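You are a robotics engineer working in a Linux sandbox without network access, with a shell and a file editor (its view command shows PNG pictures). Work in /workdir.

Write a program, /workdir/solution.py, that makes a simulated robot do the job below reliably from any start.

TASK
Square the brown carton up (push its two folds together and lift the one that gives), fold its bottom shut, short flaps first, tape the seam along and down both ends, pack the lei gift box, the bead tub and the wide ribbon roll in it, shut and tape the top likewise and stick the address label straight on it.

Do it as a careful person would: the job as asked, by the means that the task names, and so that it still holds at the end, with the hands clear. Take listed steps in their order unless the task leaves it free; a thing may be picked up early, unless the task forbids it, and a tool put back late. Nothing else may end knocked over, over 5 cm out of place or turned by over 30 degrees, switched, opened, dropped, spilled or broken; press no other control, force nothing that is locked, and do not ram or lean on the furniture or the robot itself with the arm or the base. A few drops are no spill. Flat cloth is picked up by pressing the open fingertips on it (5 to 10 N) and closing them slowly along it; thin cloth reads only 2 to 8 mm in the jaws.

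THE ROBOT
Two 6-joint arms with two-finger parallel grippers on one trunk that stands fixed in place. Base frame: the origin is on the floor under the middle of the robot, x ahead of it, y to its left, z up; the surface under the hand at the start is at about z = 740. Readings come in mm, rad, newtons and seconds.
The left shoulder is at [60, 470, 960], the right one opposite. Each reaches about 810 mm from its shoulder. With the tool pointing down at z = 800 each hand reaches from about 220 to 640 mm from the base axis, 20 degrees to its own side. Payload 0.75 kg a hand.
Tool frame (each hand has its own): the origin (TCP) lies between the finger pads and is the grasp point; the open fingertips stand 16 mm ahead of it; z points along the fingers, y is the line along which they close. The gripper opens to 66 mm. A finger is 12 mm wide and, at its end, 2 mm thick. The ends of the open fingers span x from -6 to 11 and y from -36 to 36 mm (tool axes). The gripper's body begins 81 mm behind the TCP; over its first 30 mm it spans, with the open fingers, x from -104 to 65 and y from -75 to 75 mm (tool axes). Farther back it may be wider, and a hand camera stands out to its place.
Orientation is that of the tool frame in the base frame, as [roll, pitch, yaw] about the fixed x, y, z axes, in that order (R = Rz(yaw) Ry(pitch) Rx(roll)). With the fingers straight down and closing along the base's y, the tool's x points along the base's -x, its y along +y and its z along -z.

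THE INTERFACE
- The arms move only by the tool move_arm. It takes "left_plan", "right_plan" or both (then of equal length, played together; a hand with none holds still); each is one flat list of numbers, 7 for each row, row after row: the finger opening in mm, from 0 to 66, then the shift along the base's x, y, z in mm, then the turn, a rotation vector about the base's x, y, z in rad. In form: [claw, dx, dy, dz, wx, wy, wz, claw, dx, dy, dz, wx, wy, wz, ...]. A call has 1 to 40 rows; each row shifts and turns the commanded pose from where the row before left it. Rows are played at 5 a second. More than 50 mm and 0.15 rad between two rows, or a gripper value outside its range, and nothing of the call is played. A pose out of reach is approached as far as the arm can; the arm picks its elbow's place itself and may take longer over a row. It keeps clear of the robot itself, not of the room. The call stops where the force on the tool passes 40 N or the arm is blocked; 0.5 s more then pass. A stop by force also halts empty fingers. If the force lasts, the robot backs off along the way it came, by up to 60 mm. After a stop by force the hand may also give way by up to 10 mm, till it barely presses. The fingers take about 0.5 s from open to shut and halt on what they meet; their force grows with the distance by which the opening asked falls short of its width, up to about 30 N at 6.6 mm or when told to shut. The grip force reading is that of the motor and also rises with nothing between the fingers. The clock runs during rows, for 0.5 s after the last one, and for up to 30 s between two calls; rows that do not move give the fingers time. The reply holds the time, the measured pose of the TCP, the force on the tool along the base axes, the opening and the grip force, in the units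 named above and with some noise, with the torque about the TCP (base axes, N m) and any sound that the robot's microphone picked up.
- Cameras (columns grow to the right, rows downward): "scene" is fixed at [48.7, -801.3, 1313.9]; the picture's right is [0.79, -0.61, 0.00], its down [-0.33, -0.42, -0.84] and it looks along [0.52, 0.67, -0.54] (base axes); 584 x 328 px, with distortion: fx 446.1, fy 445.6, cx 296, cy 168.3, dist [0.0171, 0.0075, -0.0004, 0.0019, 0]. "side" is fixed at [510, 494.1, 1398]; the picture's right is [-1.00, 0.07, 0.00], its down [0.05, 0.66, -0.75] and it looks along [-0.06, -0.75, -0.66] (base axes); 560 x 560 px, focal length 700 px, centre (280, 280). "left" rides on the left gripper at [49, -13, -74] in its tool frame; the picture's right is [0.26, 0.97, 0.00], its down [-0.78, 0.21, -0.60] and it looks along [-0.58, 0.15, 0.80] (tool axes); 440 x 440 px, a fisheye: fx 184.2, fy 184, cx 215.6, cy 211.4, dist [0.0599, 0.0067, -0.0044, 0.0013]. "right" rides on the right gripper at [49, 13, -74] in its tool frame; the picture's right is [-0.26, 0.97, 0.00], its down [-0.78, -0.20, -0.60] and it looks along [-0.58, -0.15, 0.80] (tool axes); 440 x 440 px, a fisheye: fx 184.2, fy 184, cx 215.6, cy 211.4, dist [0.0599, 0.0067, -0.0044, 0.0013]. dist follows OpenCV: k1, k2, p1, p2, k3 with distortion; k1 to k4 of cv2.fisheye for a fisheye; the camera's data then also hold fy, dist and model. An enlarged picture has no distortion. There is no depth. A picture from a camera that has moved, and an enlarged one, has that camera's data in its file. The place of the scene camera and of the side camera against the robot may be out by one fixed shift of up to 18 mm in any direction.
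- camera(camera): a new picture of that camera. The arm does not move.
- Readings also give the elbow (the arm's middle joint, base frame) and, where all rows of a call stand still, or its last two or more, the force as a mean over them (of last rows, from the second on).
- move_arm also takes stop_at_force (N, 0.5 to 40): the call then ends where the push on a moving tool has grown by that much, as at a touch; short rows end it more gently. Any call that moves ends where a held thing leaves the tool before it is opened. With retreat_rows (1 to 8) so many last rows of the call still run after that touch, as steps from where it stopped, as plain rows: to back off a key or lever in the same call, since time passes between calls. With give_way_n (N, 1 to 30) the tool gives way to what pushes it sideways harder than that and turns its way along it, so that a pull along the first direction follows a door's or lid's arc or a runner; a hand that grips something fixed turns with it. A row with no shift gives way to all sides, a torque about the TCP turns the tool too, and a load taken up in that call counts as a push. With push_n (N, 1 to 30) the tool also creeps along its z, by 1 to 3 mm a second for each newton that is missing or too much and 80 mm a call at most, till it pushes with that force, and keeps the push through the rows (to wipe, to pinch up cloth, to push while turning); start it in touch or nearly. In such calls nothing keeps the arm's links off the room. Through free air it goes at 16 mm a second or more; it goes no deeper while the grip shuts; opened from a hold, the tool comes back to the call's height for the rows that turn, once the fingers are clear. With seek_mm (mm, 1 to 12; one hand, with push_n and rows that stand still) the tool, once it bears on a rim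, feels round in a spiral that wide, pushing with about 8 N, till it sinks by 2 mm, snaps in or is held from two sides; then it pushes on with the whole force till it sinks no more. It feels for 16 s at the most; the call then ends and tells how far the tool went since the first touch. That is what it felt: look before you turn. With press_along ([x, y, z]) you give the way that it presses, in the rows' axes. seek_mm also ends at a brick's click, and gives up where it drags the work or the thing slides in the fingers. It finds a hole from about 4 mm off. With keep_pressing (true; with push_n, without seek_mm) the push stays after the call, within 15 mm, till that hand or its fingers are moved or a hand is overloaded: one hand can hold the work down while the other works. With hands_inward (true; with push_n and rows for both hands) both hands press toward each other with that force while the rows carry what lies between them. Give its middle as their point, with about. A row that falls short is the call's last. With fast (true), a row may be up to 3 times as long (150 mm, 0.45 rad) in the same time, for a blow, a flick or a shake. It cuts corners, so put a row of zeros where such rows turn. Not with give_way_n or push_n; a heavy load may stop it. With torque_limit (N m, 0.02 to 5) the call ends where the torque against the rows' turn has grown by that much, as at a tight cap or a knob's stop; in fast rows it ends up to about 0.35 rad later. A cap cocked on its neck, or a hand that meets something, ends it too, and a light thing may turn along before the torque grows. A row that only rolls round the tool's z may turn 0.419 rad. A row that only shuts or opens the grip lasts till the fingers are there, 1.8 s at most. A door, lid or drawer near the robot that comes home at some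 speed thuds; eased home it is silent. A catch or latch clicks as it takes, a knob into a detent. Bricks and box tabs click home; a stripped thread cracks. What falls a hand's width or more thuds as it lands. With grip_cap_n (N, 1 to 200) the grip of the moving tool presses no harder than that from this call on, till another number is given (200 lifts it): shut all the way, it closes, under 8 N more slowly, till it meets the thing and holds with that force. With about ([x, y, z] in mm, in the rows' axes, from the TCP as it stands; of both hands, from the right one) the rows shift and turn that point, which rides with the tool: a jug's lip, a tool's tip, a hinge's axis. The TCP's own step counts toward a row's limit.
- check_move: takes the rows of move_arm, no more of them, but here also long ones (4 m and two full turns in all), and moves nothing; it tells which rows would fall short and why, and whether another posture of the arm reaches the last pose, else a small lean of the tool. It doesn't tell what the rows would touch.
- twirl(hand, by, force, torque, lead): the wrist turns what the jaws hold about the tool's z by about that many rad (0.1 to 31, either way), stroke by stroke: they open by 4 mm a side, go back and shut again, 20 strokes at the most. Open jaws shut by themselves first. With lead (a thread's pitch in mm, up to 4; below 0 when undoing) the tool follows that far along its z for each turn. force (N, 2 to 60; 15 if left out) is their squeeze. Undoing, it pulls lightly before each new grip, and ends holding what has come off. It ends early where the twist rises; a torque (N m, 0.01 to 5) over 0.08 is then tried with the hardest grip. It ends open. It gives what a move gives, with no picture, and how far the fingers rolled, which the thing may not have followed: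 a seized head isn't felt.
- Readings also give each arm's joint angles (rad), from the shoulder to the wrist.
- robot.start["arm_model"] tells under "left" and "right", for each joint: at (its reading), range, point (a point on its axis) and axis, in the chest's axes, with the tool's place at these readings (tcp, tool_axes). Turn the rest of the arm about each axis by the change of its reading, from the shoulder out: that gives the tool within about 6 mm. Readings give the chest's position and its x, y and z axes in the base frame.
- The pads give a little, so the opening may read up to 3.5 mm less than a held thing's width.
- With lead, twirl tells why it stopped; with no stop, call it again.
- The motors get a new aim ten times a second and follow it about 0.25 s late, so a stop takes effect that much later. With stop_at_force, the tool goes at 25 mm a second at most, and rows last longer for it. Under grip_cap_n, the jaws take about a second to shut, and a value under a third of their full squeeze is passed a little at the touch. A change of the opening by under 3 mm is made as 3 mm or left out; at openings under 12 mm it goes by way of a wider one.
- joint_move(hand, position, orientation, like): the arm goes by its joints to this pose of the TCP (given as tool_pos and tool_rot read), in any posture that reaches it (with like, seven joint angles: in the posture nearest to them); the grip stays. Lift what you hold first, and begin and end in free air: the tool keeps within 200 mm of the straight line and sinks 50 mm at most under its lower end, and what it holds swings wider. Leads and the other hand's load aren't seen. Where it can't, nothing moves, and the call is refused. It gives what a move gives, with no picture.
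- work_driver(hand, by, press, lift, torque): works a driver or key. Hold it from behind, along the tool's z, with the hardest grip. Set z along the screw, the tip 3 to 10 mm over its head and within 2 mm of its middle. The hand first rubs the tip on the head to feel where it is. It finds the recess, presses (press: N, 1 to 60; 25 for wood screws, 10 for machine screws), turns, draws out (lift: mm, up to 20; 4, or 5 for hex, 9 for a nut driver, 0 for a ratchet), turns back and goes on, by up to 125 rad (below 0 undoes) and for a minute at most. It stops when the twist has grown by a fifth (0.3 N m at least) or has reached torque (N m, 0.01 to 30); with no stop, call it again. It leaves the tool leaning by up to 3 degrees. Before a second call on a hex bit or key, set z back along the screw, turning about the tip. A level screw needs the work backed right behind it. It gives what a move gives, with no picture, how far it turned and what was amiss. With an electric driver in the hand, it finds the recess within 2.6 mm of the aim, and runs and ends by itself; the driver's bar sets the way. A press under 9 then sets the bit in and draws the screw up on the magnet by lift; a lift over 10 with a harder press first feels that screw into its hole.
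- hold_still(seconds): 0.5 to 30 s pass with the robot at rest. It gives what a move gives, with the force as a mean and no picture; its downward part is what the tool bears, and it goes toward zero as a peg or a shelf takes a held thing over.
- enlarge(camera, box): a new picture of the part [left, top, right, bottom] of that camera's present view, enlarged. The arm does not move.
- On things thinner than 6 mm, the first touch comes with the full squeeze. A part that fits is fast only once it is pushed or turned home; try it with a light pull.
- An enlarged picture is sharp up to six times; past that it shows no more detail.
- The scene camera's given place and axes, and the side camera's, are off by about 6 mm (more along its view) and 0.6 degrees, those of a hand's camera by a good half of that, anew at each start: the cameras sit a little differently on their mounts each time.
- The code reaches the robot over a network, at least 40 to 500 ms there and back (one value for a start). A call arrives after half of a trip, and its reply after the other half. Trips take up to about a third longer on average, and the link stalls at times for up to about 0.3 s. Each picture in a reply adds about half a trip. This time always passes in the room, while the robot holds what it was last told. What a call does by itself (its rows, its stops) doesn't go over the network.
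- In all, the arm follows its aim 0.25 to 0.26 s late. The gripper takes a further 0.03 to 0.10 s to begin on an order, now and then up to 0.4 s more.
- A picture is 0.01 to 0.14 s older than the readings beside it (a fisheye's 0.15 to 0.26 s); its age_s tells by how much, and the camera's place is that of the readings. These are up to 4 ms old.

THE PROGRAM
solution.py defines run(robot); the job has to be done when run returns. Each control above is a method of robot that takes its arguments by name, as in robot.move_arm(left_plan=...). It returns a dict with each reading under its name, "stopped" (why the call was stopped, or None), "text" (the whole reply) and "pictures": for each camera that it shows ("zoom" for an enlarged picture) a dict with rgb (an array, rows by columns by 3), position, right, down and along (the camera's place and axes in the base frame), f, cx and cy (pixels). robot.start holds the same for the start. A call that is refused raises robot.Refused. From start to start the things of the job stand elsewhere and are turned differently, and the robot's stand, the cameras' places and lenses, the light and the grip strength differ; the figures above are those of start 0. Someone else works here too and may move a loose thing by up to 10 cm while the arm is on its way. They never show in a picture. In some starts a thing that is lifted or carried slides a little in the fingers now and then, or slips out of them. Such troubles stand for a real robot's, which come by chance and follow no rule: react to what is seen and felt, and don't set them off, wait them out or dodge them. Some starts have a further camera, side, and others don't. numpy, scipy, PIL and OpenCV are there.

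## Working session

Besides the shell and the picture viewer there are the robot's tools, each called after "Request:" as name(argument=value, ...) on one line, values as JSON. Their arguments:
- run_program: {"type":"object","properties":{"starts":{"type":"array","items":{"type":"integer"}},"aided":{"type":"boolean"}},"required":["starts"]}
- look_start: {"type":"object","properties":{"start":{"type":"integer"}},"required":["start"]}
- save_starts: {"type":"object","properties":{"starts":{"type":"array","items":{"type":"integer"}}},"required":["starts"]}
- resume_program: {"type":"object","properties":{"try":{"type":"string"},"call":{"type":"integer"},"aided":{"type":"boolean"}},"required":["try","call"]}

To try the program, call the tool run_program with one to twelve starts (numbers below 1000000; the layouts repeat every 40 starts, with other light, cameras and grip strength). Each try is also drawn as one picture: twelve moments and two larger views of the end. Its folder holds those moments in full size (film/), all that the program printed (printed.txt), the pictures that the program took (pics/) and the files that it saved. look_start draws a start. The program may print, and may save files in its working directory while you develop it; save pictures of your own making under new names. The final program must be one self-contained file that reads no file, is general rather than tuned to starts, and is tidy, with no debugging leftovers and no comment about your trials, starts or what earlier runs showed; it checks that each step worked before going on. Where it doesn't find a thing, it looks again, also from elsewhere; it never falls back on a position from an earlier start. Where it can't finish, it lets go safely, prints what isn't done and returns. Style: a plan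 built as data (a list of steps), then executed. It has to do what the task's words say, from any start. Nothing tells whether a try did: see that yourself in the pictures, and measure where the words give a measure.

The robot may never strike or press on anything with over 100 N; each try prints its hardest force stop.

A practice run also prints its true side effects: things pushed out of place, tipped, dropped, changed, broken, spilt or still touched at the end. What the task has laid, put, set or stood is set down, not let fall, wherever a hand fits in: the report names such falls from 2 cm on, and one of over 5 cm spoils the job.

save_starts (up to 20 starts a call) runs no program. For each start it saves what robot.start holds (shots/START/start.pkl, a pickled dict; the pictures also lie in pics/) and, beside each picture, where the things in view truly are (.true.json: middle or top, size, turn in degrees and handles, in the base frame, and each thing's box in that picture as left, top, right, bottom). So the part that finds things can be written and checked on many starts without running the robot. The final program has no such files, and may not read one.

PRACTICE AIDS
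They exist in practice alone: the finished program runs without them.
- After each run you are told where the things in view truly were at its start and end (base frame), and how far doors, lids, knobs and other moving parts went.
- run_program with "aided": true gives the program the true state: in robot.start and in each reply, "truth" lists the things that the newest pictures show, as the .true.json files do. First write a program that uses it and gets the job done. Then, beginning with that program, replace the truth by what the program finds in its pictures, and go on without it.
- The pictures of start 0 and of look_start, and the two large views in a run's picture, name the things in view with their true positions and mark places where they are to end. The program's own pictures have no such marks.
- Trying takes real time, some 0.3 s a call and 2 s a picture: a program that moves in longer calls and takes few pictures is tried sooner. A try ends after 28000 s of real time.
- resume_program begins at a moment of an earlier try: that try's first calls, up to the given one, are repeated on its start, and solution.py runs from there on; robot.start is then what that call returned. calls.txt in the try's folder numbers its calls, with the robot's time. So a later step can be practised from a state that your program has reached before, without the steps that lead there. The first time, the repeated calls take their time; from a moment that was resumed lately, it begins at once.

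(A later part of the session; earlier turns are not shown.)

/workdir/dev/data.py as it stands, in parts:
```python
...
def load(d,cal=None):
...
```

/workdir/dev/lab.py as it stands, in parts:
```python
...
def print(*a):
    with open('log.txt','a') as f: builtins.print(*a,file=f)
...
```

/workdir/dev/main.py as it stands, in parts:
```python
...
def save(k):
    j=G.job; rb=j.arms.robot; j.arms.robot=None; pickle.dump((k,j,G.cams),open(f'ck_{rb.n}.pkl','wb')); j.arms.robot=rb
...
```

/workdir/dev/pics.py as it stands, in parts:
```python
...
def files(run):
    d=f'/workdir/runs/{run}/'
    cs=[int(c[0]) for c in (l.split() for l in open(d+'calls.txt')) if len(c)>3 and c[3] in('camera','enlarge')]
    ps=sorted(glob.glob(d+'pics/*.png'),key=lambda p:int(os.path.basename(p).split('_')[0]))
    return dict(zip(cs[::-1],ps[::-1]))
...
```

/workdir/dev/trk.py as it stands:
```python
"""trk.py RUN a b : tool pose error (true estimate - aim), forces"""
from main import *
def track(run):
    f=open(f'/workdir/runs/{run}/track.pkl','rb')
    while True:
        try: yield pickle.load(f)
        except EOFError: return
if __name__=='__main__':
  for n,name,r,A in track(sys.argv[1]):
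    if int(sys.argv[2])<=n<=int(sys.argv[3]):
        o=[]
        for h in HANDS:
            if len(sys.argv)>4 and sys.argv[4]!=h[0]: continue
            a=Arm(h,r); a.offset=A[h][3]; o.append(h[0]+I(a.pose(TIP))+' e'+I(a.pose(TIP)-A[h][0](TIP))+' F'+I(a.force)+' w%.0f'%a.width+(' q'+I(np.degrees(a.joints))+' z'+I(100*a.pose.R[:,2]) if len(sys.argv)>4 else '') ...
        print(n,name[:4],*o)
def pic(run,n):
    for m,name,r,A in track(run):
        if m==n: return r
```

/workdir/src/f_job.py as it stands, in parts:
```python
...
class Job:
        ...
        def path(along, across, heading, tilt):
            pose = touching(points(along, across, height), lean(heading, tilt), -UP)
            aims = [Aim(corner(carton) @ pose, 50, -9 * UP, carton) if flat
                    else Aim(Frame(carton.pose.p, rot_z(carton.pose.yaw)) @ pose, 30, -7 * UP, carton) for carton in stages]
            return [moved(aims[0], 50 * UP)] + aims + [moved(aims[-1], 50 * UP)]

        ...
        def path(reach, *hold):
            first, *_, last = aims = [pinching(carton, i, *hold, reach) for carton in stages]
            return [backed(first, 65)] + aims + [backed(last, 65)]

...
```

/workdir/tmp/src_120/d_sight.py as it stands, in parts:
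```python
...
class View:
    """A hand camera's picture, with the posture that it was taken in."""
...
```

```bash
cd /workdir && sed -n 481,920p src/f_job.py
```

```text
                at = carton.flap(i, angle)(0, -CARD / 2, 43)
                aims.append(Aim(placed(points(TIP[0], np.sign(roll) * grip / 2, TIP[2]), at, R), grip, -force * UP,
                                folded(carton, [i], angle + 6)))
            return aims

        stages = [(0, 52, 0, 18), (0, 52, 0, 0)] + [(a, 52, min(4, a / 8), 0) for a in np.linspace(14, 82, 6)]
        options, choose = grid(0, 0, 0, (92, 86, 80, 74), (80, 72, 64), (0, 180)), self.room.choose
        return [{hand: choose(hand, partial(on_flap, carton, i, stages, 56), options, abs(options[3] - 86) / 60, [])
                 for hand, i in SHORT_FLAP.items()},
                {hand: choose(hand, partial(straddling, i), grid((24, 27, 30), (-90, 90)), 0, [])
                 for hand, i in SHORT_FLAP.items()}]

    def fold_short_flaps(self):
        arms = self.arms
        for step, (speed, rows, rest) in enumerate([(45, 15, 48), (35, 30, 92)]):
            paths = self.ready(self.short_flaps_plan)[step]
            if min(self.carton.upper[1::2]) > rest - 12:
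                continue
            self.approach(**each(paths, lambda path: path[0]))
            arms.move(**each(paths, lambda path: path[1:5]), speed=speed)
            note("lag", *[length(arm.pose(TIP) - arm.aim.pose(TIP)) for arm in arms.arm.values()])
            if step == 0 and max(length(arm.pose(TIP) - arm.aim.pose(TIP)) for arm in arms.arm.values()) > 26:
                self.let_go(**each(paths, lambda path: path[0]))
                self.spread_flaps(min(self.carton.upper[2] / KEPT, -22))
                raise Trouble("the short flaps were caught on a long one")
            arms.move(**each(paths, lambda path: path[5:]), speed=speed, wait=rows)
            note("see")
            arms.move(**each(paths, lambda path: [moved(aim, 0) for aim in path[-2::-1]]), speed=60)
            self.room.carton = folded(self.carton, (1, 3), rest)
        self.check_flaps((1, 3), 80)

    def bending_plan(self, hand, angle, carton, beside=()):
        """How a hand pinches its long flap, bends it to an angle, and lets it spring back."""
        def path(reach, *hold):
            first, *bent, last = (pinching(folded(carton, [i], each), i, *hold, reach)
                                  for each in (*np.linspace(carton.upper[i], angle, 8), KEPT * angle))
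            return [backed(first, 65), first] + [replace(aim, grip=10) for aim in bent] + [last, backed(last, 70)]

        i = LONG_FLAP[hand]
        if hand == "right":
            options = grid(36, -10, range(0, 26, 5), (0, 180))
        else:
            options = grid((52, 58), (60, 70, 80), range(25, 86 if carton.upper[3] > 60 else 46, 5), (0, 180))
        return self.room.choose(hand, path, options, options[2] / 100, list(beside))

    def bend(self, **paths):
        arms = self.arms
        self.park(*(hand for hand in HANDS if hand not in paths))
        self.approach(**each(paths, lambda path: path[0]))
        arms.move(**each(paths, lambda path: path[1]), speed=70)
        for hand in paths:
            self.pinch(hand)
        arms.move(**each(paths, lambda path: [replace(aim, grip=0, push=-5 * UP) for aim in path[1:-2]]),
                  speed=40, turn=25, wait=20)
        note("see")
        arms.move(**each(paths, lambda path: [moved(path[-2], 0, 0)] + path[-2:-1] * 4 + path[-1:]), speed=80)

    def spreading_plan(self, angle, carton):
        right = self.bending_plan("right", -24, carton)
        return dict(right=right, left=self.bending_plan("left", angle, carton, right))

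    def spread_flaps(self, angle):
        """Bend the near long flap out a little and the far one by an angle, so that their twists on the carton cancel."""
        self.bend(**self.ready(partial(self.spreading_plan, angle)))
        self.room.carton = folded(folded(self.carton, [0], -12), [2], KEPT * angle)
        self.check_flaps([2], -90, KEPT * angle + 14)

    def fold_far_flap(self):
        """The far long flap is pinched, since a push would slide or tip the carton."""
        self.bend(left=self.ready(partial(self.bending_plan, "left", 72), self.near_flap_plan, self.taping_plan))
        self.room.carton = folded(self.carton, [2], KEPT * 72)
        self.check_flaps([2], 30)

    def near_flap_plan(self, carton):
        choose, first = self.room.choose, min(carton.upper[0], 20)
        stages = [(40, 50, 0, 18)] + [(a, 50, (a - 40) / 10, 0) for a in range(40, 91, 10)] + [(90, 50, 18, 0)]
        options = grid(-45, range(0, 76, 15), (45, 60, 75), (30, GRIPPING), (30, 35, GRIPPING), range(0, 360, 20))
        left = choose("left", partial(on_flap, carton, 2, stages, 0), options, (options[1] + options[4]) / 300, [])
        stages = [(first, *stage) for stage in ((40, 0, 20), (5, 0, 1), (10, 0, 6), (64, 0, 6), (64, 1, 0))]
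        stages += [(a, 64 - a / 6, 3.5, 0) for a in np.linspace(first + 15, 90, 6)]
        options = grid((-45, -30), 0, 0, range(20, 80, 10), range(0, 70, 10), 0)
        return left, choose("right", partial(on_flap, left[-1].carton, 0, stages, 60), options, options[0] / 200, left[-1:])

    def fold_near_flap(self):
        """The right hand backs the carton while the left presses the far flap shut, and then folds the near one."""
        arms, (left, (over, backing, *right)) = self.arms, self.ready(self.near_flap_plan, self.taping_plan)
        self.approach(left=left[0], right=over)
        arms.move(right=backing, speed=45)
        arms.move(left=left[1:], right=[replace(backing, push=-aim.push * (1, 1, 0)) for aim in left[1:]], speed=45)
        note("lag", length(arms["left"].pose(TIP) - left[-1].pose(TIP)))
        if length(arms["left"].pose(TIP) - left[-1].pose(TIP)) > 24:
            raise Trouble("the far flap has not shut")
        arms.move(right=right, left=[replace(left[-1], push=left[-1].push - aim.push * (1, 1, 0)) for aim in right],
                  speed=45, wait=20)
        note("see")
        self.let_go(left=moved(left[-1], self.carton.pose.way(-20, 5, 80)),
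                    right=moved(right[-1], self.carton.pose.way(0, -15, 75)))
        self.room.carton = folded(self.carton, (0, 2), 52)
        self.check_flaps([0], 30)

    # ------------------------------------------------------------ packing

    def holding(self, item, at, heading, tilt, offset, roll, carton=None):
        """Aims over and round an item that stands at a place, with its length along a heading."""
        grasp = placed(vec(2, 0, 6), points(offset, 0, item.size[2] / 2 - 12), lean(0, tilt, roll))
        aim = Aim(Frame(at, rot_z(heading)) @ grasp, 66, carton=carton)
        return [moved(aim, 60 * UP), aim]

    def transfer_plan(self, hand, name, item, goal, tilts, offsets, carton=None):
        """The heading, tilt, offset and roll with which a hand can take an item and set it at a goal."""
        def path(heading, *hold):
            return (self.holding(item, item.pose.p, heading, *hold, carton)
                    + self.holding(item, goal.p, goal.yaw, *hold, carton))

        options = grid(item.pose.yaw + np.arange(0, 360, 15 if item.round else 180), tilts, offsets, (0, 180))
        self.room.choose(hand, path, options, abs(options[1]) / 200 + abs(options[2]) / 100, [], (name,), [1])
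        return self.room.chosen

    def transfer(self, hand, name, goal, plan, height):
        """Take an item and let it down from a height to a goal."""
        room, arms, arm, (heading, *hold) = self.room, self.arms, self.arms[hand], plan

        def set_down(pose, height):
            place = self.holding(item, pose.p, pose.yaw, *hold)[1]
            room.travel(**{hand: moved(place, height * UP, 0)})
            arms.settle(hand)
            arms.move(**{hand: moved(place, 12 * UP, 0)}, speed=80)
            arms.settle(hand)
            arms.move(**{hand: moved(place, 0, 0)}, speed=30)
            note("see")
            if arm.width < arm.holds - 8 or length(arm.pose.p - place.pose.p) > 12:
                raise Trouble(f"the {name} has not come to its place")
            arm.empty()
            self.put_back = None
            self.eyes.put(name, pose)
            arms.move(**{hand: [place] * 4 + [moved(place, height * UP)]})

        item = room.things[name][0]
        room.travel(**{hand: self.holding(item, item.pose.p, heading, *hold)[0]})
        item = replace(item, pose=self.eyes.confirm(name, hand))
        heading += 0 if item.round else wrap(item.pose.yaw - heading, 180)
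        over, grasp = self.holding(item, item.pose.p, heading, *hold)
        arms.move(**{hand: moved(grasp, 30 * UP)}, speed=80)
        arms.settle(hand)
        arms.move(**{hand: grasp}, speed=50)
        if abs(arms.squeeze(hand, 8) - item.size[1]) > 6:
            arms.move(**{hand: [grasp] * 4 + [over]})
            raise Trouble(f"the {name} is not in the fingers")
        in_hand, reach = grasp.pose.inverse() @ item.pose, (item.size[0] - item.size[1]) / 2
        arm.cargo, arm.holds = np.array([(*in_hand(x, 0, 0), 28) for x in (-reach, 0, reach)]), item.size[1]
        self.put_back = partial(set_down, Frame(item.pose.p, rot_z(heading)), 60)
        del room.things[name]
        arms.move(**{hand: moved(over, 0, 0)}, speed=80)
        set_down(goal, height)

    def packing_plan(self, name, item, carton):
        return self.transfer_plan("right", name, item, carton.pose @ PACKED[name], range(-24, 17, 4),
                                  0 if item.round else (0, 10, 20), carton)

    def passing_plan(self, name, carton):
        """Where the right hand cannot take an item: the spot where the left sets it down for it, and how."""
        room, item = self.room, self.room.things[name][0]
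        with room.trying():
            self.packing_plan(name, item, carton)
            return None
        x, y, yaw = grid(range(280, 461, 20), range(-120, 101, 20), -60 if item.round else range(-180, -29, 15))
        spots = Frame(points(x, y, TABLE_Z + item.size[2] / 2), rot_z(yaw))
        reach = (item.size[0] - item.size[1]) / 2
        balls = np.stack([np.c_[spots(along, 0, 0), np.full(len(x), 30)] for along in (-reach, 0, reach)])
        free = np.minimum(distances(balls, room.blocks(carton, (name, "table"))), self.on_table(balls[..., :3]) - 30).min(0)
        far = np.max([length(spots.p - shoulder) for shoulder in SHOULDER.values()], 0)
        merit = np.minimum(free, 60) - far - abs(yaw + 90) / 3
        for i in [i for i in np.argsort(-merit) if free[i] > 14 and far[i] < 660][:30:2]:
            with room.trying():
                spot = Frame(spots.p[i], spots.R[i])
                self.packing_plan(name, replace(item, pose=spot), carton)
                return spot, self.transfer_plan("left", name, item, spot, range(0, 31, 10), 0, carton)
        raise Trouble(f"there is no free place to pass the {name} on")

    def pack(self, name):
        if name not in self.room.things:
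            self.eyes.seek(name, HANDS[int(self.eyes.poses[name].p[1] < 0)])
        if passing := self.ready(partial(self.passing_plan, name)):
            self.park("right")
            self.transfer("left", name, *passing, 60)
        plan = self.packing_plan(name, self.room.things[name][0], self.carton)
        self.park("left")
        self.transfer("right", name, self.carton.pose @ PACKED[name], plan, 172 - PACKED[name].p[2])
        seen = self.eyes.locate(self.eyes.snap("right"), name, self.eyes.poses[name])
        note("packed", seen)
        del self.room.things[name]

    # ------------------------------------------------------------ taping

    def grip_gun(self, roll, force, *later):
        """Shut the right hand on the gun's handle; gives the tool's pose in the gun's axes."""
        def path(guns, turn):
            grasps = [Aim(gun @ Frame(GUN_GRIP, lean(turn, 0, roll)), 60) for gun in guns]
            return [moved(grasps[0], 65 * UP)] + grasps

        def plan(gun):
            turns = grid(range(-16, 17))
            return self.room.choose("right", partial(path, (gun, *later)), turns, abs(turns[0]) / 5, None, ("gun",), [1])

        if "gun" not in self.room.things:
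            self.eyes.seek("gun", "right")
        self.room.travel(right=plan(self.eyes.poses["gun"])[0])
        grasp = plan(self.eyes.confirm("gun", "right"))[1]
        self.arms.move(right=moved(grasp, 40 * UP), speed=60)
        self.arms.settle("right")
        self.arms.move(right=grasp, speed=60)
        if abs(self.arms.squeeze("right", force) - HANDLE_WIDTH) > 6:
            raise Trouble("the gun's handle is not in the fingers")
        return self.eyes.poses["gun"].inverse() @ grasp.pose

    def release_gun(self, gun):
        here = Aim(self.arms["right"].aim.pose, 60)
        self.eyes.put("gun", gun)
        self.arms.move(right=[here] * 4 + [moved(here, 70 * UP)])

    def shift_gun(self, goal):
        """Slide the gun over the table."""
        self.park("left")
        for _ in range(3):
            start = self.eyes.poses["gun"]
            if length(start.p - goal.p) < 12 and abs(wrap(start.yaw - goal.yaw)) < 10:
                return
            hold = self.grip_gun(0, 200, goal)
            self.arms.move(right=[Aim((gun @ hold).shifted(3 * UP), 0) for gun in (self.eyes.poses["gun"], goal)], speed=60)
            self.arms.settle("right", within=3)
            self.release_gun(goal)
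            self.eyes.confirm("gun", "right")
        raise Trouble("the gun does not slide")

    def clear_gun(self):
        """Slide the gun to the right as far as there is room, so that a hand fits beside the carton."""
        home = self.gun_home
        for y in range(-680, int(home.p[1]) - 25, 20):
            goal = Frame((max(home.p[0], 420), y, home.p[2]))
            balls = np.c_[goal(GUN_BALLS[:, :3]), GUN_BALLS[:, 3]]
            if distances(balls, self.room.blocks(without=("gun", "table"))).min() > 30:
                return self.shift_gun(goal)

    def restore_gun(self):
        """Slide the gun back to its place, or as near to that as the carton lets it."""
        for aside in range(0, 36, 5):
            goal = self.gun_home.shifted((0, -aside, 0))
            if distances(np.c_[goal(GUN_BALLS[:, :3]), GUN_BALLS[:, 3]], self.carton.blocks()).min() > 5:
                break
        self.shift_gun(goal)

    def take_gun(self):
        """Lift the gun with a light grip, so that it swivels nose down till its handle rests on the hand."""
        self.grip_gun(180, 12)
        grasp = moved(self.arms["right"].aim, 0, 0)
        self.put_back = partial(self.lay_gun_down, self.eyes.poses["gun"], grasp)
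        del self.room.things["gun"]
        self.hold_gun(GUN_HELD)
        self.arms.move(right=moved(grasp, 190 * UP), speed=70, wait=2)
        self.arms.squeeze("right")
        self.gun_hanging = self.eyes.gun_in_hand(GUN_HELD)
        self.hold_gun(self.gun_hanging)

    def hold_gun(self, in_hand):
        right, self.gun_in_hand = self.arms["right"], in_hand
        right.contact, right.load, right.load_at = in_hand(ROLLER), GUN_WEIGHT, in_hand(GUN_ROLL)
        right.cargo, right.holds = np.column_stack([in_hand(GUN_BALLS[:, :3]), GUN_BALLS[:, 3]]), HANDLE_WIDTH

    def lay_gun_down(self, gun, grasp):
        """Let the gun down nose first, so that it swivels back to level in the fingers."""
        self.room.travel(right=moved(grasp, 190 * UP))
        self.arms.move(right=moved(grasp, 30 * UP), speed=70)
        self.arms["right"].empty()
        self.put_back = None
        self.arms.move(right=grasp, speed=30)
        self.release_gun(gun)

    def stroke(self, carton, legs):
        """The aims that have the roller over the seam, with the handle slanting the way that it goes.
        The hand keeps its attitude if the gun swivels, since that only brings the roller to lie flat."""
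        box, upright = carton.pose, np.array([[0, 1, 0], [0, 0, -1], [-1, 0, 0]]) @ self.gun_hanging.R.T
        return [Aim(box @ placed(self.gun_in_hand(ROLLER), (x, 0, z) + self.felt + self.lead, rot_y(-slant) @ upright), 0,
                    box.way(push[0], 0, push[1])) for x, z, slant, push in legs]

    def taping_plan(self, carton):
        """Make sure that the gun can run over a carton, and give the left hand's holds."""
        self.gun_hanging, self.felt, self.lead = GUN_HELD, np.zeros(3), np.zeros(3)
        self.hold_gun(GUN_HELD)
        try:
            aims = self.stroke(carton, [legs[-1] for legs in TAPE_START + TAPE_TOP + TAPE_END] + TAPE_OFF)
            self.room.choose("right", lambda _: aims, grid(0), 0, [], ("carton", "gun"), [1])
            return [self.press_top(carton, *part) for part in TAPE_RUN]
        finally:
            self.arms["right"].empty()

    def roll(self, strokes, hold):
        """Follow strokes of the roller. What it misses along a push tells where the carton is; what it misses
        where it is free to go is made up for by aiming beyond. A stroke that has left the seam is made again."""
        def lifted(x, z, slant, push):
            return (*(x, z) - 6 * unit(push), slant, FREE)

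        right, box = self.arms["right"], self.carton.pose.inverse()
        for stroke in strokes:
            x, z, _, push = end = stroke[-1]
            pressed = np.abs((push[0], 0, push[1])) > 4
            again = [lifted(*end), lifted(*self.rolled[:3], push), self.rolled, end] if pressed.any() else [end]
            for legs in [stroke] + [again] * 3:
                aims = self.stroke(self.carton, legs)
                self.arms.move(right=aims, left=[countering(hold, aim) for aim in aims], speed=55, turn=28, wait=1)
                self.hold_gun(self.eyes.gun_in_hand(self.gun_in_hand))
                miss = (x, 0, z) + self.felt - box(right.pose(right.contact))
                note("roll", vec(x, z), miss, self.lead, self.felt)
                if length(right.contact - self.gun_hanging(ROLLER)) > 45:
                    raise Trouble("the gun has slid in the fingers")
                if length(miss * pressed) > 16:
                    raise Trouble("the roller is not on the carton")
                lag = box.way(right.aim.pose(right.contact) - right.pose(right.contact))
                self.lead = np.clip(self.lead + 0.7 * (lag - self.lead) * ~pressed, -14, 14)
                self.felt = self.felt - miss * pressed * (1, 0, 0.5)
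                if abs(miss[1]) < 7 and (pressed.any() or length(miss) < 7):
                    break
            self.rolled = end

    def press_top(self, carton, grip, places, strokes):
        """Left-hand aims over and on the carton's top, as near its middle as the gun's strokes allow."""
        box, beside = carton.pose, self.stroke(carton, sum(strokes, []))

        def path(x, y, heading, tilt, roll):
            aim = Aim(touching(box(x, y, TOP), lean(box.yaw + heading, tilt, roll), -UP), grip, -18 * UP,
                      replace(carton, upper=SHUT))
            return [moved(aim, 65 * UP if grip else 38 * UP)] + [countering(aim, stroke) for stroke in beside]

        options = grid(range(-85, -24, 10), places, range(-20, 21, 10) if grip else range(-75, 1, 15),
                       range(20, GRIPPING + 1, 10), range(0, 360, 180 if grip else 20))
        x, y, heading = options[:3]
        cost = abs(heading) * grip / 6600 + (y - x) / 100
        return self.room.choose("left", path, options, cost, [beside[0]] + beside)[:2]

    def tape(self):
        """Run tape up one end, along the seam and down the other, while the left hand holds the carton."""
        holds = self.ready(self.taping_plan)
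        self.take_gun()
        self.room.travel(right=self.stroke(self.carton, [(WALL_RUN + 25, TOP - 34, -58, FREE)])[0])
        for (grip, _, strokes), (over, on) in zip(TAPE_RUN, holds):
            self.approach(left=over)
            self.arms.move(left=[replace(on, push=on.push * grip / 200), on], speed=50)
            self.room.carton = on.carton
            self.roll(strokes, on)
            note("see")
            self.let_go(left=over)
        self.park("left")
        self.arms.move(right=self.stroke(self.carton, TAPE_OFF), speed=55, turn=28)
        self.put_back()
        if not self.eyes.sees_tape():
            raise Trouble("the tape has a gap")

    # ------------------------------------------------------------ labelling

    def label_plan(self, carton):
        """How the left hand takes the label by the end that stands out, and how it swings it down about its other end."""
        def pinch(frame, grip, way):
            return Aim(frame @ placed(TIP, vec(LABEL[0] / 2 - LABEL_FREE, 0, 0), lean(*way)), grip, carton=carton)

        def taking(*way):
            aims = [pinch(self.eyes.poses["label"] @ Frame((x, 0, z)), grip, way)
                    for x, z, grip in ((-45, 40, 66), (-40, 8, 26), (0, 0, 26))]
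            return aims + [moved(aims[-1], (-110, 0, z), 0) for z in (50, 100)]

        def laying(tilt):
            droop = np.radians(84 - 0.7 * tilt)
            stages = [(LABEL_FREE * (1 - np.cos(part * droop)), LABEL_FREE * np.sin(part * droop) + gap, 0)
                      for part, gap in ((1, 40), (1, 10), (0.85, 0), (0.45, 0), (0, 7))]
            stages += [(0, 7, 10), (-12, 8, 10), (-40, 14, 10), (-70, 60, 10)]
            return [pinch(carton.pose @ LABELLED @ Frame(points(x, 0, z)), grip, (turn, tilt, roll)) for x, z, grip in stages]

        ways, tilts = grid(range(-35, 36, 5), range(55, 71, 3), (90, -90)), grid(range(43, 68, 3))
        take = self.room.choose("left", taking, ways, (abs(ways[0]) + abs(ways[1] - 64)) / 12, [], ("label",))
        turn, _, roll = self.room.chosen
        return take, self.room.choose("left", laying, tilts, abs(tilts[0] - 64) / 12, [])

    def take_label(self):
        arms, left = self.arms, self.arms["left"]
        if left.holds:
            return
        self.room.travel(right=PARKED["right"], left=self.ready(self.label_plan)[0][0])
        self.eyes.confirm("label", "left")
        (over, before, pinch, *away), self.label_way = self.label_plan(self.carton)
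        self.room.travel(left=over)
        for aim, speed in ((before, 80), (pinch, 40)):
            arms.move(left=aim, speed=speed)
            arms.settle("left")
        light = self.eyes.feeder_light()
        arms.squeeze("left")
        arms.move(left=away, speed=40)
        note("light", 100 * light, 100 * self.eyes.feeder_light())
        if self.eyes.feeder_light() > 0.85 * light:
            raise Trouble("the label is still on its backing")
        hanging = left.aim.pose(TIP) + self.eyes.poses["label"].way((35, 65), 0, (-15, -50))
        left.cargo, left.holds = np.c_[left.aim.pose.inverse()(hanging), (35, 35)], 0.1

    def lay_label(self):
        """Lay the label on free end first; the right hand holds it down while the left lets go."""
        arms, way = self.arms, self.label_way
        if not arms["left"].holds:
            return
        self.room.travel(right=PARKED["right"], left=way[0])
        arms.move(left=way[1])
        arms.settle("left")
        arms.move(left=way[2:5], speed=30, wait=1)
        note("see")
        over, *pressing, off = self.dabbing_plan(0)
        self.room.travel(right=over)
        arms.move(right=pressing[:-1], speed=50)
        arms["left"].empty()
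        arms.move(left=way[5:6] * 5 + way[6:], speed=30)
        arms.move(right=[pressing[-1], off], speed=50)

    def dabbing_plan(self, *places):
        def path(tilt, roll):
            aims = [Aim(self.carton.pose @ LABELLED @ touching(vec(x, 0, 0), lean(180, tilt, roll), -UP), 44, -6 * UP)
                    for x in places]
            dabs = [[moved(aim, 15 * UP), moved(aim, 0), aim, aim, aim, moved(aim, 15 * UP)] for aim in aims]
            return [moved(aims[0], 40 * UP), *sum(dabs, []), moved(aims[-1], 40 * UP)]

        return self.room.choose("right", path, grid((10, 20, 30), (0, 180)))

    def press_label(self):
        over, *dabs = self.dabbing_plan(45, 20, -22, -46)
        self.room.travel(right=over)
        self.arms.move(right=dabs, speed=50)
        self.park("left")
        if not self.eyes.sees_label(self.carton.pose @ LABELLED):
            raise Trouble("the label does not lie straight")
```

```bash
cd /workdir && cat dev/pics.py && cat tmp/t5.py tmp/t6.py && cat dev/dry.py && python3 tmp/t5.py 120_start2 120_start3 120_start4 120_start12 120_start13 120_start11 2>&1 | cut -c1-220 | head -40
```

```text
"""pics.py RUN COLS SCALE call... : upper parts of hand pictures -> tmp/m.png"""
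import sys,glob,os
from PIL import Image,ImageDraw
def files(run):
    d=f'/workdir/runs/{run}/'
    cs=[int(c[0]) for c in (l.split() for l in open(d+'calls.txt')) if len(c)>3 and c[3] in('camera','enlarge')]
    ps=sorted(glob.glob(d+'pics/*.png'),key=lambda p:int(os.path.basename(p).split('_')[0]))
    return dict(zip(cs[::-1],ps[::-1]))
if __name__=='__main__':
    M=files(sys.argv[1]); c=int(sys.argv[2]); s=float(sys.argv[3]); ns=list(map(int,sys.argv[4:])); w,h=int(440*s),int(260*s)
    W=Image.new('RGB',(w*c,h*-(-len(ns)//c)))
    for i,n in enumerate(ns):
        W.paste(Image.open(M[n]).crop((0,0,440,260)).resize((w,h),Image.LANCZOS),(i%c*w,i//c*h)); ImageDraw.Draw(W).text((i%c*w,i//c*h),str(n),fill='yellow')
    W.save('/workdir/tmp/m.png')
import sys,collections,glob; sys.path.insert(0,'/workdir/dev')
from trk import *
for run in sys.argv[1:]:
  for d in sorted(glob.glob(f'/workdir/runs/{run}_*')):
    L={}
    for l in open(d+'/log.txt'):
        w=l.split()
        if len(w)>2 and w[1]=='roll': L[int(w[0])-2]=w[2]
        if len(w)>2 and w[1]=='tape': L[int(w[0])]='tape'
    out=[]; last=''
    for n,name,r,A in track(os.path.basename(d)):
        if n in L: last=(n,L[n])
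        hd=str(r.get('heard',''))
        if re.search('snap|thud',hd) or ('left the tool' in str(r['stopped']) and length(A['right'][5])>50): out.append(f"{n}:{hd}{'/LEFT' if r['stopped'] else ''}@{last and last[1]}+{last and n-last[0]}")
    print(os.path.basename(d),*out,sep=' | ')
import sys,glob; sys.path.insert(0,'/workdir/dev')
from main import *
import f_job
def ck(run,step):
    for f in glob.glob(f'/workdir/runs/{run}/ck_*.pkl'):
        k,j,_=pickle.load(open(f,'rb'))
        if k==step: return j
if __name__=='__main__':
  G.spot=True
  for step in (7,16):
    j=ck('120_start6',step); G.job=j
    for a in j.arms.arm.values(): a.offset=np.zeros(6)
    for n in list(j.room.things):
        if n not in('robot','table'): del j.room.things[n]
    for spot in [(400,-150,-47),(390,-190,-53),(360,-180,-47),(340,-200,-47),(370,-220,-53),(400,-250,-60),(420,-280,-65),(350,-240,-53),(380,-270,-60)]:
        c=standing(j.carton,*spot); j.gun_hanging,j.felt,j.lead=GUN_HELD,np.zeros(3),np.zeros(3); j.hold_gun(GUN_HELD); o=[]
        for leg in [(WALL_RUN+14,TOP-40,-58),(-WALL_RUN-8,TOP_RUN+3,64),(-WALL_RUN-8,TOP-12,70),(-WALL_RUN-8,TOP-12,80),(-WALL_RUN-6,TOP-48,66),(-WALL_RUN-6,TOP-48,78)]:
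            a,=j.stroke(c,[(*leg,FREE)]); q,sp=posture('right',a.pose); o.append(I([sp,np.degrees(q[1])]))
        for part in TAPE_RUN:
            try: j.room.strain=0; j.press_top(c,*part)
            except Trouble: pass
            o.append(I(j.room.chosen[:2])+I(j.room.margins[[0,2,3]]))
        print(spot,*o)
"""the plan on a kinematic stand-in with surveyed layouts"""
from main import *
import glob,multiprocessing as mp
class Mock:
    class Refused(Exception): pass
    def __init__(s,r): s.start=s.r=dict(r,stopped=None); s.r.pop('pictures',0)
    def move_arm(s,**k):
        for h,a in G.job.arms.arm.items():
            if h+'_plan' not in k and k.get('hand')!=h: continue
            q=a.q-a.offset; P=chain(h,q)[0]; s.r[h+'_tool_pos']=P.p; s.r[h+'_tool_rot']=Rotation.from_matrix(P.R).as_euler('xyz'); s.r[h+'_joint angles']=np.insert(q*JOINT_SIGNS[h],2,0); s.r[h+'_width']=max(a.aim.grip,a.holds)
        s.r['time']+=0.8+max(len(k.get(h+'_plan',[])) for h in HANDS)/35
        return dict(s.r)
    joint_move=move_arm
    def hold_still(s,seconds): s.r['time']+=seconds; return dict(s.r)
def layout(s):
    f=f'/workdir/tmp/lay{s}.pkl'
    if not os.path.exists(f):
        from data import load
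        Vs,arms,T=load(f'/workdir/runs/109_start{s}'); b_arm.HOOK[0]=lambda *a:0; j=Job(Mock(Vs[-1].r))
        for h in HANDS: j.arms[h].offset,j.arms[h].camera_error=arms[h].offset,arms[h].camera_error; j.arms[h].rebase()
        assert j.eyes.find_all(Vs); j.gun_home=j.eyes.poses['gun']; j.arms.robot=None; pickle.dump((j,Vs[-1].r),open(f,'wb')); b_arm.HOOK[0]=hook
    return pickle.load(open(f,'rb'))
Eyes.snap=lambda s,*h:[]
Eyes.see_carton=lambda s,v,*a,**k:(s.room.carton,1)
Eyes.sees_tape=lambda s:not(s.look_at(s.room.carton.pose(-50,0,0),320,['left'])+s.look_at(s.room.carton.pose(200,0,0),220,['right'],0,s.room.carton.pose.yaw+150)+(log('cam',I(s.room.carton.pose.inverse()(s.arms['right'].pose(49,13,-74))),I(s.room.chosen)) or []))
Eyes.sees_label=lambda s,g:not s.look_at(g.p,240,['right'])
_loc=Eyes.locate; Eyes.locate=lambda s,v,*a:_loc(s,v,*a) if v else True
Eyes.confirm=lambda s,n,h:s.poses[n]
Eyes.gun_in_hand=lambda s,o:o
Eyes.feeder_light=lambda s:0.5+0.5*(s.arms['left'].aim.grip>0)
_sq=Arms.squeeze
def sq(s,h,f=200):
    _sq(s,h,f); L=sys._getframe(1).f_locals; return L['item'].size[1] if 'item' in L else 3 if sys._getframe(1).f_code.co_name=='pinch' else HANDLE_WIDTH
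Arms.squeeze=sq
_pin=Job.pin_plan
def pin(s,c):
    p,*r=_pin(s,c); return (lambda a,u,f=0,down=0:p(a,u+3*(down==4),f,down),*r)
Job.pin_plan=pin
_order=Arm.order
def order(s,aim):
    q=s.q; o=_order(s,aim); bad=(s.motors<JOINT_RANGE[:,0])|(s.motors>JOINT_RANGE[:,1])
    if (abs(q-s.q).max()>0.5 or bad.any()) and G.__dict__.get('w')!=G.rb.n and sys._getframe(1).f_code.co_name!='swing': G.w=G.rb.n; log('   BAD',s.hand,I(np.degrees(q)),I(np.degrees(s.q)),[f'{f.name}:{f.lineno}' for f in traceback.extract_stack()[-4:-2]])
    return o
Arm.order=order
def one(s):
    d=f'/tmp/dry{s}'; os.makedirs(d,exist_ok=True); os.chdir(d); open('log.txt','w'); G.job=None; j,r=layout(s); G.rb=None; j.eyes.put('leaflet',j.eyes.poses['leaflet'])
    g_plan.print=lambda *a:0
    go(Mock(r),job=j,first=1,until=int(os.environ.get('UNTIL',99)),patience=0)
    return f'#### {s}\n'+''.join(l.split(' ',1)[-1].strip()+'; ' if '==' not in l else '['+l.split()[2]+'] ' for l in open('log.txt'))
if __name__=='__main__':
    for o in mp.Pool(2).imap(one,sys.argv[1:]): print(o)
```

```bash
cd /workdir && for s in 2 3 12 13; do echo "## $s"; grep -E "gun|TROUBLE|STOP" runs/120_start$s/log.txt | tail -n 14 | cut -c1-130; done
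```

```text
## 2
110   gun (456,-680) (1) q0.95 err(2,2,0,1,0)
317   gun (455,-680) (1) q0.98 err(1,2,0,1,0)
662 STOP stopped in row 25 (right hand): the held thing left the tool; the commanded pose is now the measured one
715   gun (461,-681) (0) q0.97 err(1,1,0,0,0)
724 STOP stopped in row 24 (right hand): the held thing left the tool; the commanded pose is now the measured one
725 TROUBLE a move ended early: stopped in row 24 (right hand): the held thing left the tool; the commanded pose is now the measur
739   gun (622,-556) (16) q0.21 None
742   gun (607,-462) (130) q0.88 err(-2,2,0,0,0)
745   gun (609,-463) (130) q0.97 err(0,1,0,0,0)
750 TROUBLE a place is out of the right arm's reach ['tape:822', 'take_gun:739', 'move:190', 'order:135'] 
755 TROUBLE the right arm finds no free way ['recover:182', 'lay_gun_down:751', 'travel:288', 'way:90', 'way:277'] 
760 TROUBLE a move ended early: {'right': 'row 1 (row 1: the arm is stretched; short by 7.0 mm and 0.0 rad)'} ['recover:182', 'lay
775   gun (609,-463) (130) q0.97 err(-1,2,0,1,0)
780 TROUBLE a place is out of the right arm's reach ['tape:822', 'take_gun:739', 'move:190', 'order:135'] 
## 3
404   gun (344,-637) (180) q0.38 err(-20,3,-12,-9,90)
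404 TROUBLE the gun is not to be seen ['tape:822', 'take_gun:734', 'grip_gun:686', 'seek:274'] 
418   gun (345,-633) (180) q0.23 err(-19,7,-12,-9,90)
421   gun (344,-635) (178) q0.34 err(-20,5,-12,-11,90)
424   gun (345,-636) (178) q0.39 err(-19,4,-12,-11,90)
424 TROUBLE the gun is not to be seen ['tape:822', 'take_gun:734', 'grip_gun:686', 'seek:274'] 
438   gun (346,-635) (-179) q0.23 err(-18,5,-12,-8,90)
441   gun (345,-635) (179) q0.34 err(-19,5,-12,-10,90)
444   gun (345,-633) (178) q0.39 err(-19,7,-12,-11,90)
444 TROUBLE the gun is not to be seen ['tape:822', 'take_gun:734', 'grip_gun:686', 'seek:274'] 
458   gun (344,-634) (179) q0.20 err(-20,6,-12,-10,90)
461   gun (346,-635) (179) q0.33 err(-18,5,-12,-10,90)
464   gun (345,-634) (178) q0.39 err(-19,6,-12,-11,90)
464 TROUBLE the gun is not to be seen ['tape:822', 'take_gun:734', 'grip_gun:686', 'seek:274'] 
## 12
366 STOP stopped in row 36 (right hand): the held thing left the tool; the commanded pose is now the measured one
367 TROUBLE a move ended early: stopped in row 36 (right hand): the held thing left the tool; the commanded pose is now the measur
382   gun (344,-628) (172) q0.08 err(-19,3,-12,-2,90)
385   gun (343,-624) (168) q0.29 err(-20,7,-12,-6,90)
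388   gun (342,-624) (168) q0.33 err(-21,7,-12,-6,90)
388 TROUBLE the gun is not to be seen ['tape:822', 'take_gun:734', 'grip_gun:686', 'seek:274'] 
402   gun (343,-624) (169) q0.06 err(-20,7,-12,-5,90)
405   gun (343,-622) (166) q0.30 err(-20,9,-12,-8,90)
408   gun (343,-623) (167) q0.33 err(-20,8,-12,-7,90)
408 TROUBLE the gun is not to be seen ['tape:822', 'take_gun:734', 'grip_gun:686', 'seek:274'] 
422   gun (346,-627) (170) q0.08 err(-17,4,-12,-4,90)
425   gun (345,-625) (168) q0.29 err(-18,6,-12,-6,90)
428   gun (345,-626) (168) q0.33 err(-18,5,-12,-6,90)
428 TROUBLE the gun is not to be seen ['tape:822', 'take_gun:734', 'grip_gun:686', 'seek:274'] 
## 13
420 TROUBLE the gun has slid in the fingers ['tape:828', 'roll:794'] 
454   gun (528,-680) (1) q0.98 err(9,3,0,1,0)
540 TROUBLE a move ended early: {'right': 'row 1 (row 1: the arm would meet the other arm; short by 11.0 mm and 0.017 rad)'} ['tap
557   gun (529,-677) (1) q0.97 err(8,4,0,1,0)
656 STOP stopped in row 28 (right hand): the held thing left the tool; the commanded pose is now the measured one
657 TROUBLE a move ended early: stopped in row 28 (right hand): the held thing left the tool; the commanded pose is now the measur
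671   gun (428,-632) (-120) q0.32 err(-84,-148,2,3,175)
674   gun (461,-538) (-155) q0.35 err(-49,-54,2,-32,176)
677   gun (460,-540) (-155) q0.36 err(-49,-56,2,-32,176)
677 TROUBLE the gun is not to be seen ['tape:822', 'take_gun:734', 'grip_gun:686', 'seek:274'] 
691   gun (412,-625) (-120) q0.29 err(-88,-143,2,4,176)
694   gun (410,-624) (-121) q0.32 err(-87,-143,2,4,176)
697   gun (442,-535) (-156) q0.36 err(-53,-55,2,-31,176)
697 TROUBLE the gun is not to be seen ['tape:822', 'take_gun:734', 'grip_gun:686', 'seek:274'] 
```

```bash
cd /workdir && python3 tmp/t5.py 120 | cut -c1-260; cat > dev/vw.py <<'E'
from main import *
from pics import files
def views(run,call):
    d=pickle.load(open(f'/workdir/runs/{run}/f{call:04d}.pkl','rb')); M=files(run); V=[]
    for x in d['views']:
        v=View.__new__(View); v.__dict__.update(x); v.rgb=np.array(Image.open(M[v.n]).convert('RGB')); V.append(v)
    return V,d['T']
def last(run):
    import glob
    f=max(glob.glob(f'/workdir/runs/{run}/ck_*.pkl'),key=lambda f:int(f.split('_')[-1][:-4])); return pickle.load(open(f,'rb'))[1]
b_arm.HOOK[0]=lambda *a:0
E
cat > tmp/t7.py <<'E'
import sys; sys.path.insert(0,'/workdir/dev')
from vw import *
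ims=[]
for run,call in(('120_start3',404),('120_start13',677)):
    V,T=views(run,call); print(T['red tape gun']); ims.append(np.hstack([v.rgb[:280,40:400] for v in V]))
Image.fromarray(np.vstack(ims)).save('/workdir/tmp/m.png')
E
python3 tmp/t7.py
```

```text
120_start0 | 384:snap@(-131,4)+7 | 767:rip, snap, rip@(-125,4)+0 | 777:snap@(-131,4)+7
120_start1 | 408:snap@(-131,4)+7 | 790:rip, snap, rip@(-125,4)+0 | 800:snap@(-131,4)+7
120_start11 | 379:snap@(-131,4)+7
120_start12 | 366:snap/LEFT@(-103,64)+8
120_start13 | 424:snap@(-125,40)+6 | 546:snap@(-125,40)+9 | 656:snap, thud/LEFT@(-131,4)+7
120_start2 | 414:snap@(-131,4)+7 | 724:/LEFT@(-131,4)+317
120_start3 | 383:snap/LEFT@(-131,4)+7
120_start4 | 310:/LEFT@+ | 421:snap@(-133,40)+26
120_start5 | 354:snap@(93,64)+8 | 395:/LEFT@(93,64)+49 | 418:/LEFT@(93,64)+72 | 422:/LEFT@(93,64)+76
120_start6 | 417:snap@(-131,4)+7 | 791:rip, snap, rip@(-125,4)+0 | 801:snap@(-131,4)+7
120_start7 | 471:snap@(-131,4)+7 | 876:rip, snap, rip@(-125,4)+0 | 886:snap@(-131,4)+7
120_start9 | 392:snap@(-131,4)+7 | 777:rip, snap, rip@(-125,4)+0 | 787:snap@(-131,4)+7
{'name': 'red tape gun', 'centre': [364.0, -640.0, 781.0], 'size': [307.0, 125.0, 58.0], 'yaw': 9.0, 'tilt': 90, 'foot_top_z': [644.0, 919.0], 'handles': [[278.0, -653.0, 743.0]]}
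{'name': 'red tape gun', 'centre': [509.0, -484.0, 767.0], 'size': [307.0, 125.0, 58.0], 'yaw': 57.0, 'tilt': 176, 'foot_top_z': [727.0, 807.0], 'handles': [[443.0, -552.0, 761.0]]}
```

View /workdir/tmp/m.png

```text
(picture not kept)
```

```bash
cd /workdir; cat dev/trk.py; cat tmp/t4.py
```

```text
"""trk.py RUN a b : tool pose error (true estimate - aim), forces"""
from main import *
def track(run):
    f=open(f'/workdir/runs/{run}/track.pkl','rb')
    while True:
        try: yield pickle.load(f)
        except EOFError: return
if __name__=='__main__':
  for n,name,r,A in track(sys.argv[1]):
    if int(sys.argv[2])<=n<=int(sys.argv[3]):
        o=[]
        for h in HANDS:
            if len(sys.argv)>4 and sys.argv[4]!=h[0]: continue
            a=Arm(h,r); a.offset=A[h][3]; o.append(h[0]+I(a.pose(TIP))+' e'+I(a.pose(TIP)-A[h][0](TIP))+' F'+I(a.force)+' w%.0f'%a.width+(' q'+I(np.degrees(a.joints))+' z'+I(100*a.pose.R[:,2]) if len(sys.argv)>4 else ''))
        print(n,name[:4],*o)
def pic(run,n):
    for m,name,r,A in track(run):
        if m==n: return r
import sys; sys.path.insert(0,'/workdir/dev')
from trk import *
for n,name,r,A in track(sys.argv[1]):
    if int(sys.argv[2])<=n<=int(sys.argv[3]):
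        h='right'; a=Arm(h,r); aim,push,grip,off,cmd,_=A[h]; q,sp=posture(h,aim); qc,spc=posture(h,cmd)
        print(n,'aim',I(aim.p),I(np.degrees(q)),I(sp),'cmd',I(cmd.p),I(np.degrees(qc)),I(spc),'read',I(a.reading.p),I(np.degrees(a.joints)),[k for k in r if not k.startswith(('left_','right_','chest'))])
print(np.degrees(off))
```

```bash
cd /workdir && python3 dev/trk.py 120_start3 376 385 r | cut -c1-200; python3 dev/trk.py 120_start12 360 367 r | cut -c1-200; python3 dev/trk.py 120_start13 650 657 r | cut -c1-200;  python3 dev/trk.py 120_start0 378 388 r | cut -c1-200; grep -E "^ *(381|382|383|384) " runs/120_start3/calls.txt | cut -c1-200
```

```text
376 move r(235,55,999) e(-2,0,-4) F(0,-4,-4) w23 q(92,43,61,-67,91,29) z(94,-5,-33)
377 hold r(235,55,999) e(-2,0,-4) F(0,-4,-4) w23 q(92,43,61,-67,91,29) z(94,-5,-33)
380 move r(235,55,999) e(-2,0,-4) F(0,-3,-4) w23 q(92,43,61,-67,91,29) z(94,-5,-33)
381 move r(235,55,999) e(-2,0,-4) F(0,-2,-4) w23 q(92,43,61,-67,91,29) z(94,-6,-33)
382 move r(248,45,1081) e(-1,2,-4) F(0,1,-6) w22 q(85,26,61,-45,81,30) z(74,15,-65)
383 move r(504,-653,1026) e(24,47,87) F(-2,0,0) w0 q(-22,20,67,-1,87,133) z(7,-10,-99)
384 move r(503,-652,1026) e(24,47,87) F(-3,1,-2) w0 q(-22,20,67,-1,88,133) z(6,-9,-99)
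362 hold r(327,-58,1116) e(109,-139,71) F(0,-3,3) w22 q(67,5,79,-26,68,28) z(59,25,-77)
363 move r(297,-72,1183) e(2,0,-5) F(1,0,-5) w22 q(71,4,67,-25,81,25) z(59,24,-77)
364 move r(296,-72,1185) e(1,0,-3) F(2,2,-6) w22 q(71,4,67,-26,82,25) z(59,24,-77)
365 move r(296,-72,1187) e(1,-1,-2) F(0,1,-5) w22 q(71,3,67,-26,82,25) z(59,24,-77)
366 move r(471,-704,944) e(3,-2,5) F(1,-1,0) w0 q(-31,23,77,4,78,146) z(1,0,-100)
367 move r(470,-704,944) e(2,-2,5) F(-2,2,-1) w0 q(-31,23,77,4,78,146) z(1,0,-100)
650 hold r(251,68,1005) e(-1,4,-4) F(0,2,-6) w25 q(90,48,49,-70,96,30) z(94,-10,-32)
653 move r(251,68,1006) e(-2,4,-3) F(-1,2,-7) w25 q(91,48,49,-70,96,30) z(94,-10,-32)
654 move r(251,68,1008) e(-2,4,-1) F(0,5,-5) w25 q(91,48,49,-70,96,30) z(94,-10,-32)
655 move r(264,53,1082) e(-1,4,-3) F(0,7,-3) w24 q(84,31,52,-47,86,34) z(75,11,-65)
656 move r(574,-473,1111) e(85,222,172) F(0,0,0) w0 q(5,17,58,-15,85,108) z(37,-24,-90)
657 move r(573,-473,1111) e(85,222,172) F(-4,0,-3) w0 q(5,17,58,-15,85,108) z(37,-24,-90)
378 hold r(202,47,993) e(8,4,-8) F(0,3,-6) w23 q(94,48,50,-61,103,26) z(92,-18,-35)
381 move r(202,47,995) e(8,4,-6) F(0,1,-6) w23 q(94,48,50,-61,103,26) z(92,-18,-35)
382 move r(202,48,997) e(8,4,-4) F(0,1,-6) w23 q(94,48,50,-61,103,26) z(92,-18,-35)
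383 move r(208,35,1075) e(5,7,-7) F(-1,8,-2) w23 q(89,29,56,-42,92,35) z(73,5,-68)
384 move r(444,-668,1010) e(27,30,71) F(4,-2,-3) w22 q(-28,12,81,1,85,131) z(2,-8,-100)
385 move r(418,-697,939) e(1,1,0) F(0,0,-3) w22 q(-35,14,91,6,75,143) z(1,0,-100)
386 move r(415,-698,785) e(-2,0,6) F(0,0,0) w22 q(-35,27,103,5,49,144) z(1,-1,-100)
387 move r(414,-698,752) e(-3,1,3) F(2,-1,5) w22 q(-35,32,104,6,44,143) z(1,0,-100)
388 move r(413,-696,820) e(-4,2,1) F(0,0,-3) w60 q(-35,23,102,5,55,144) z(0,0,-100)
381 794.4 s move_arm
382 796.7 s move_arm
383 804.6 s move_arm
384 805.6 s move_arm
```

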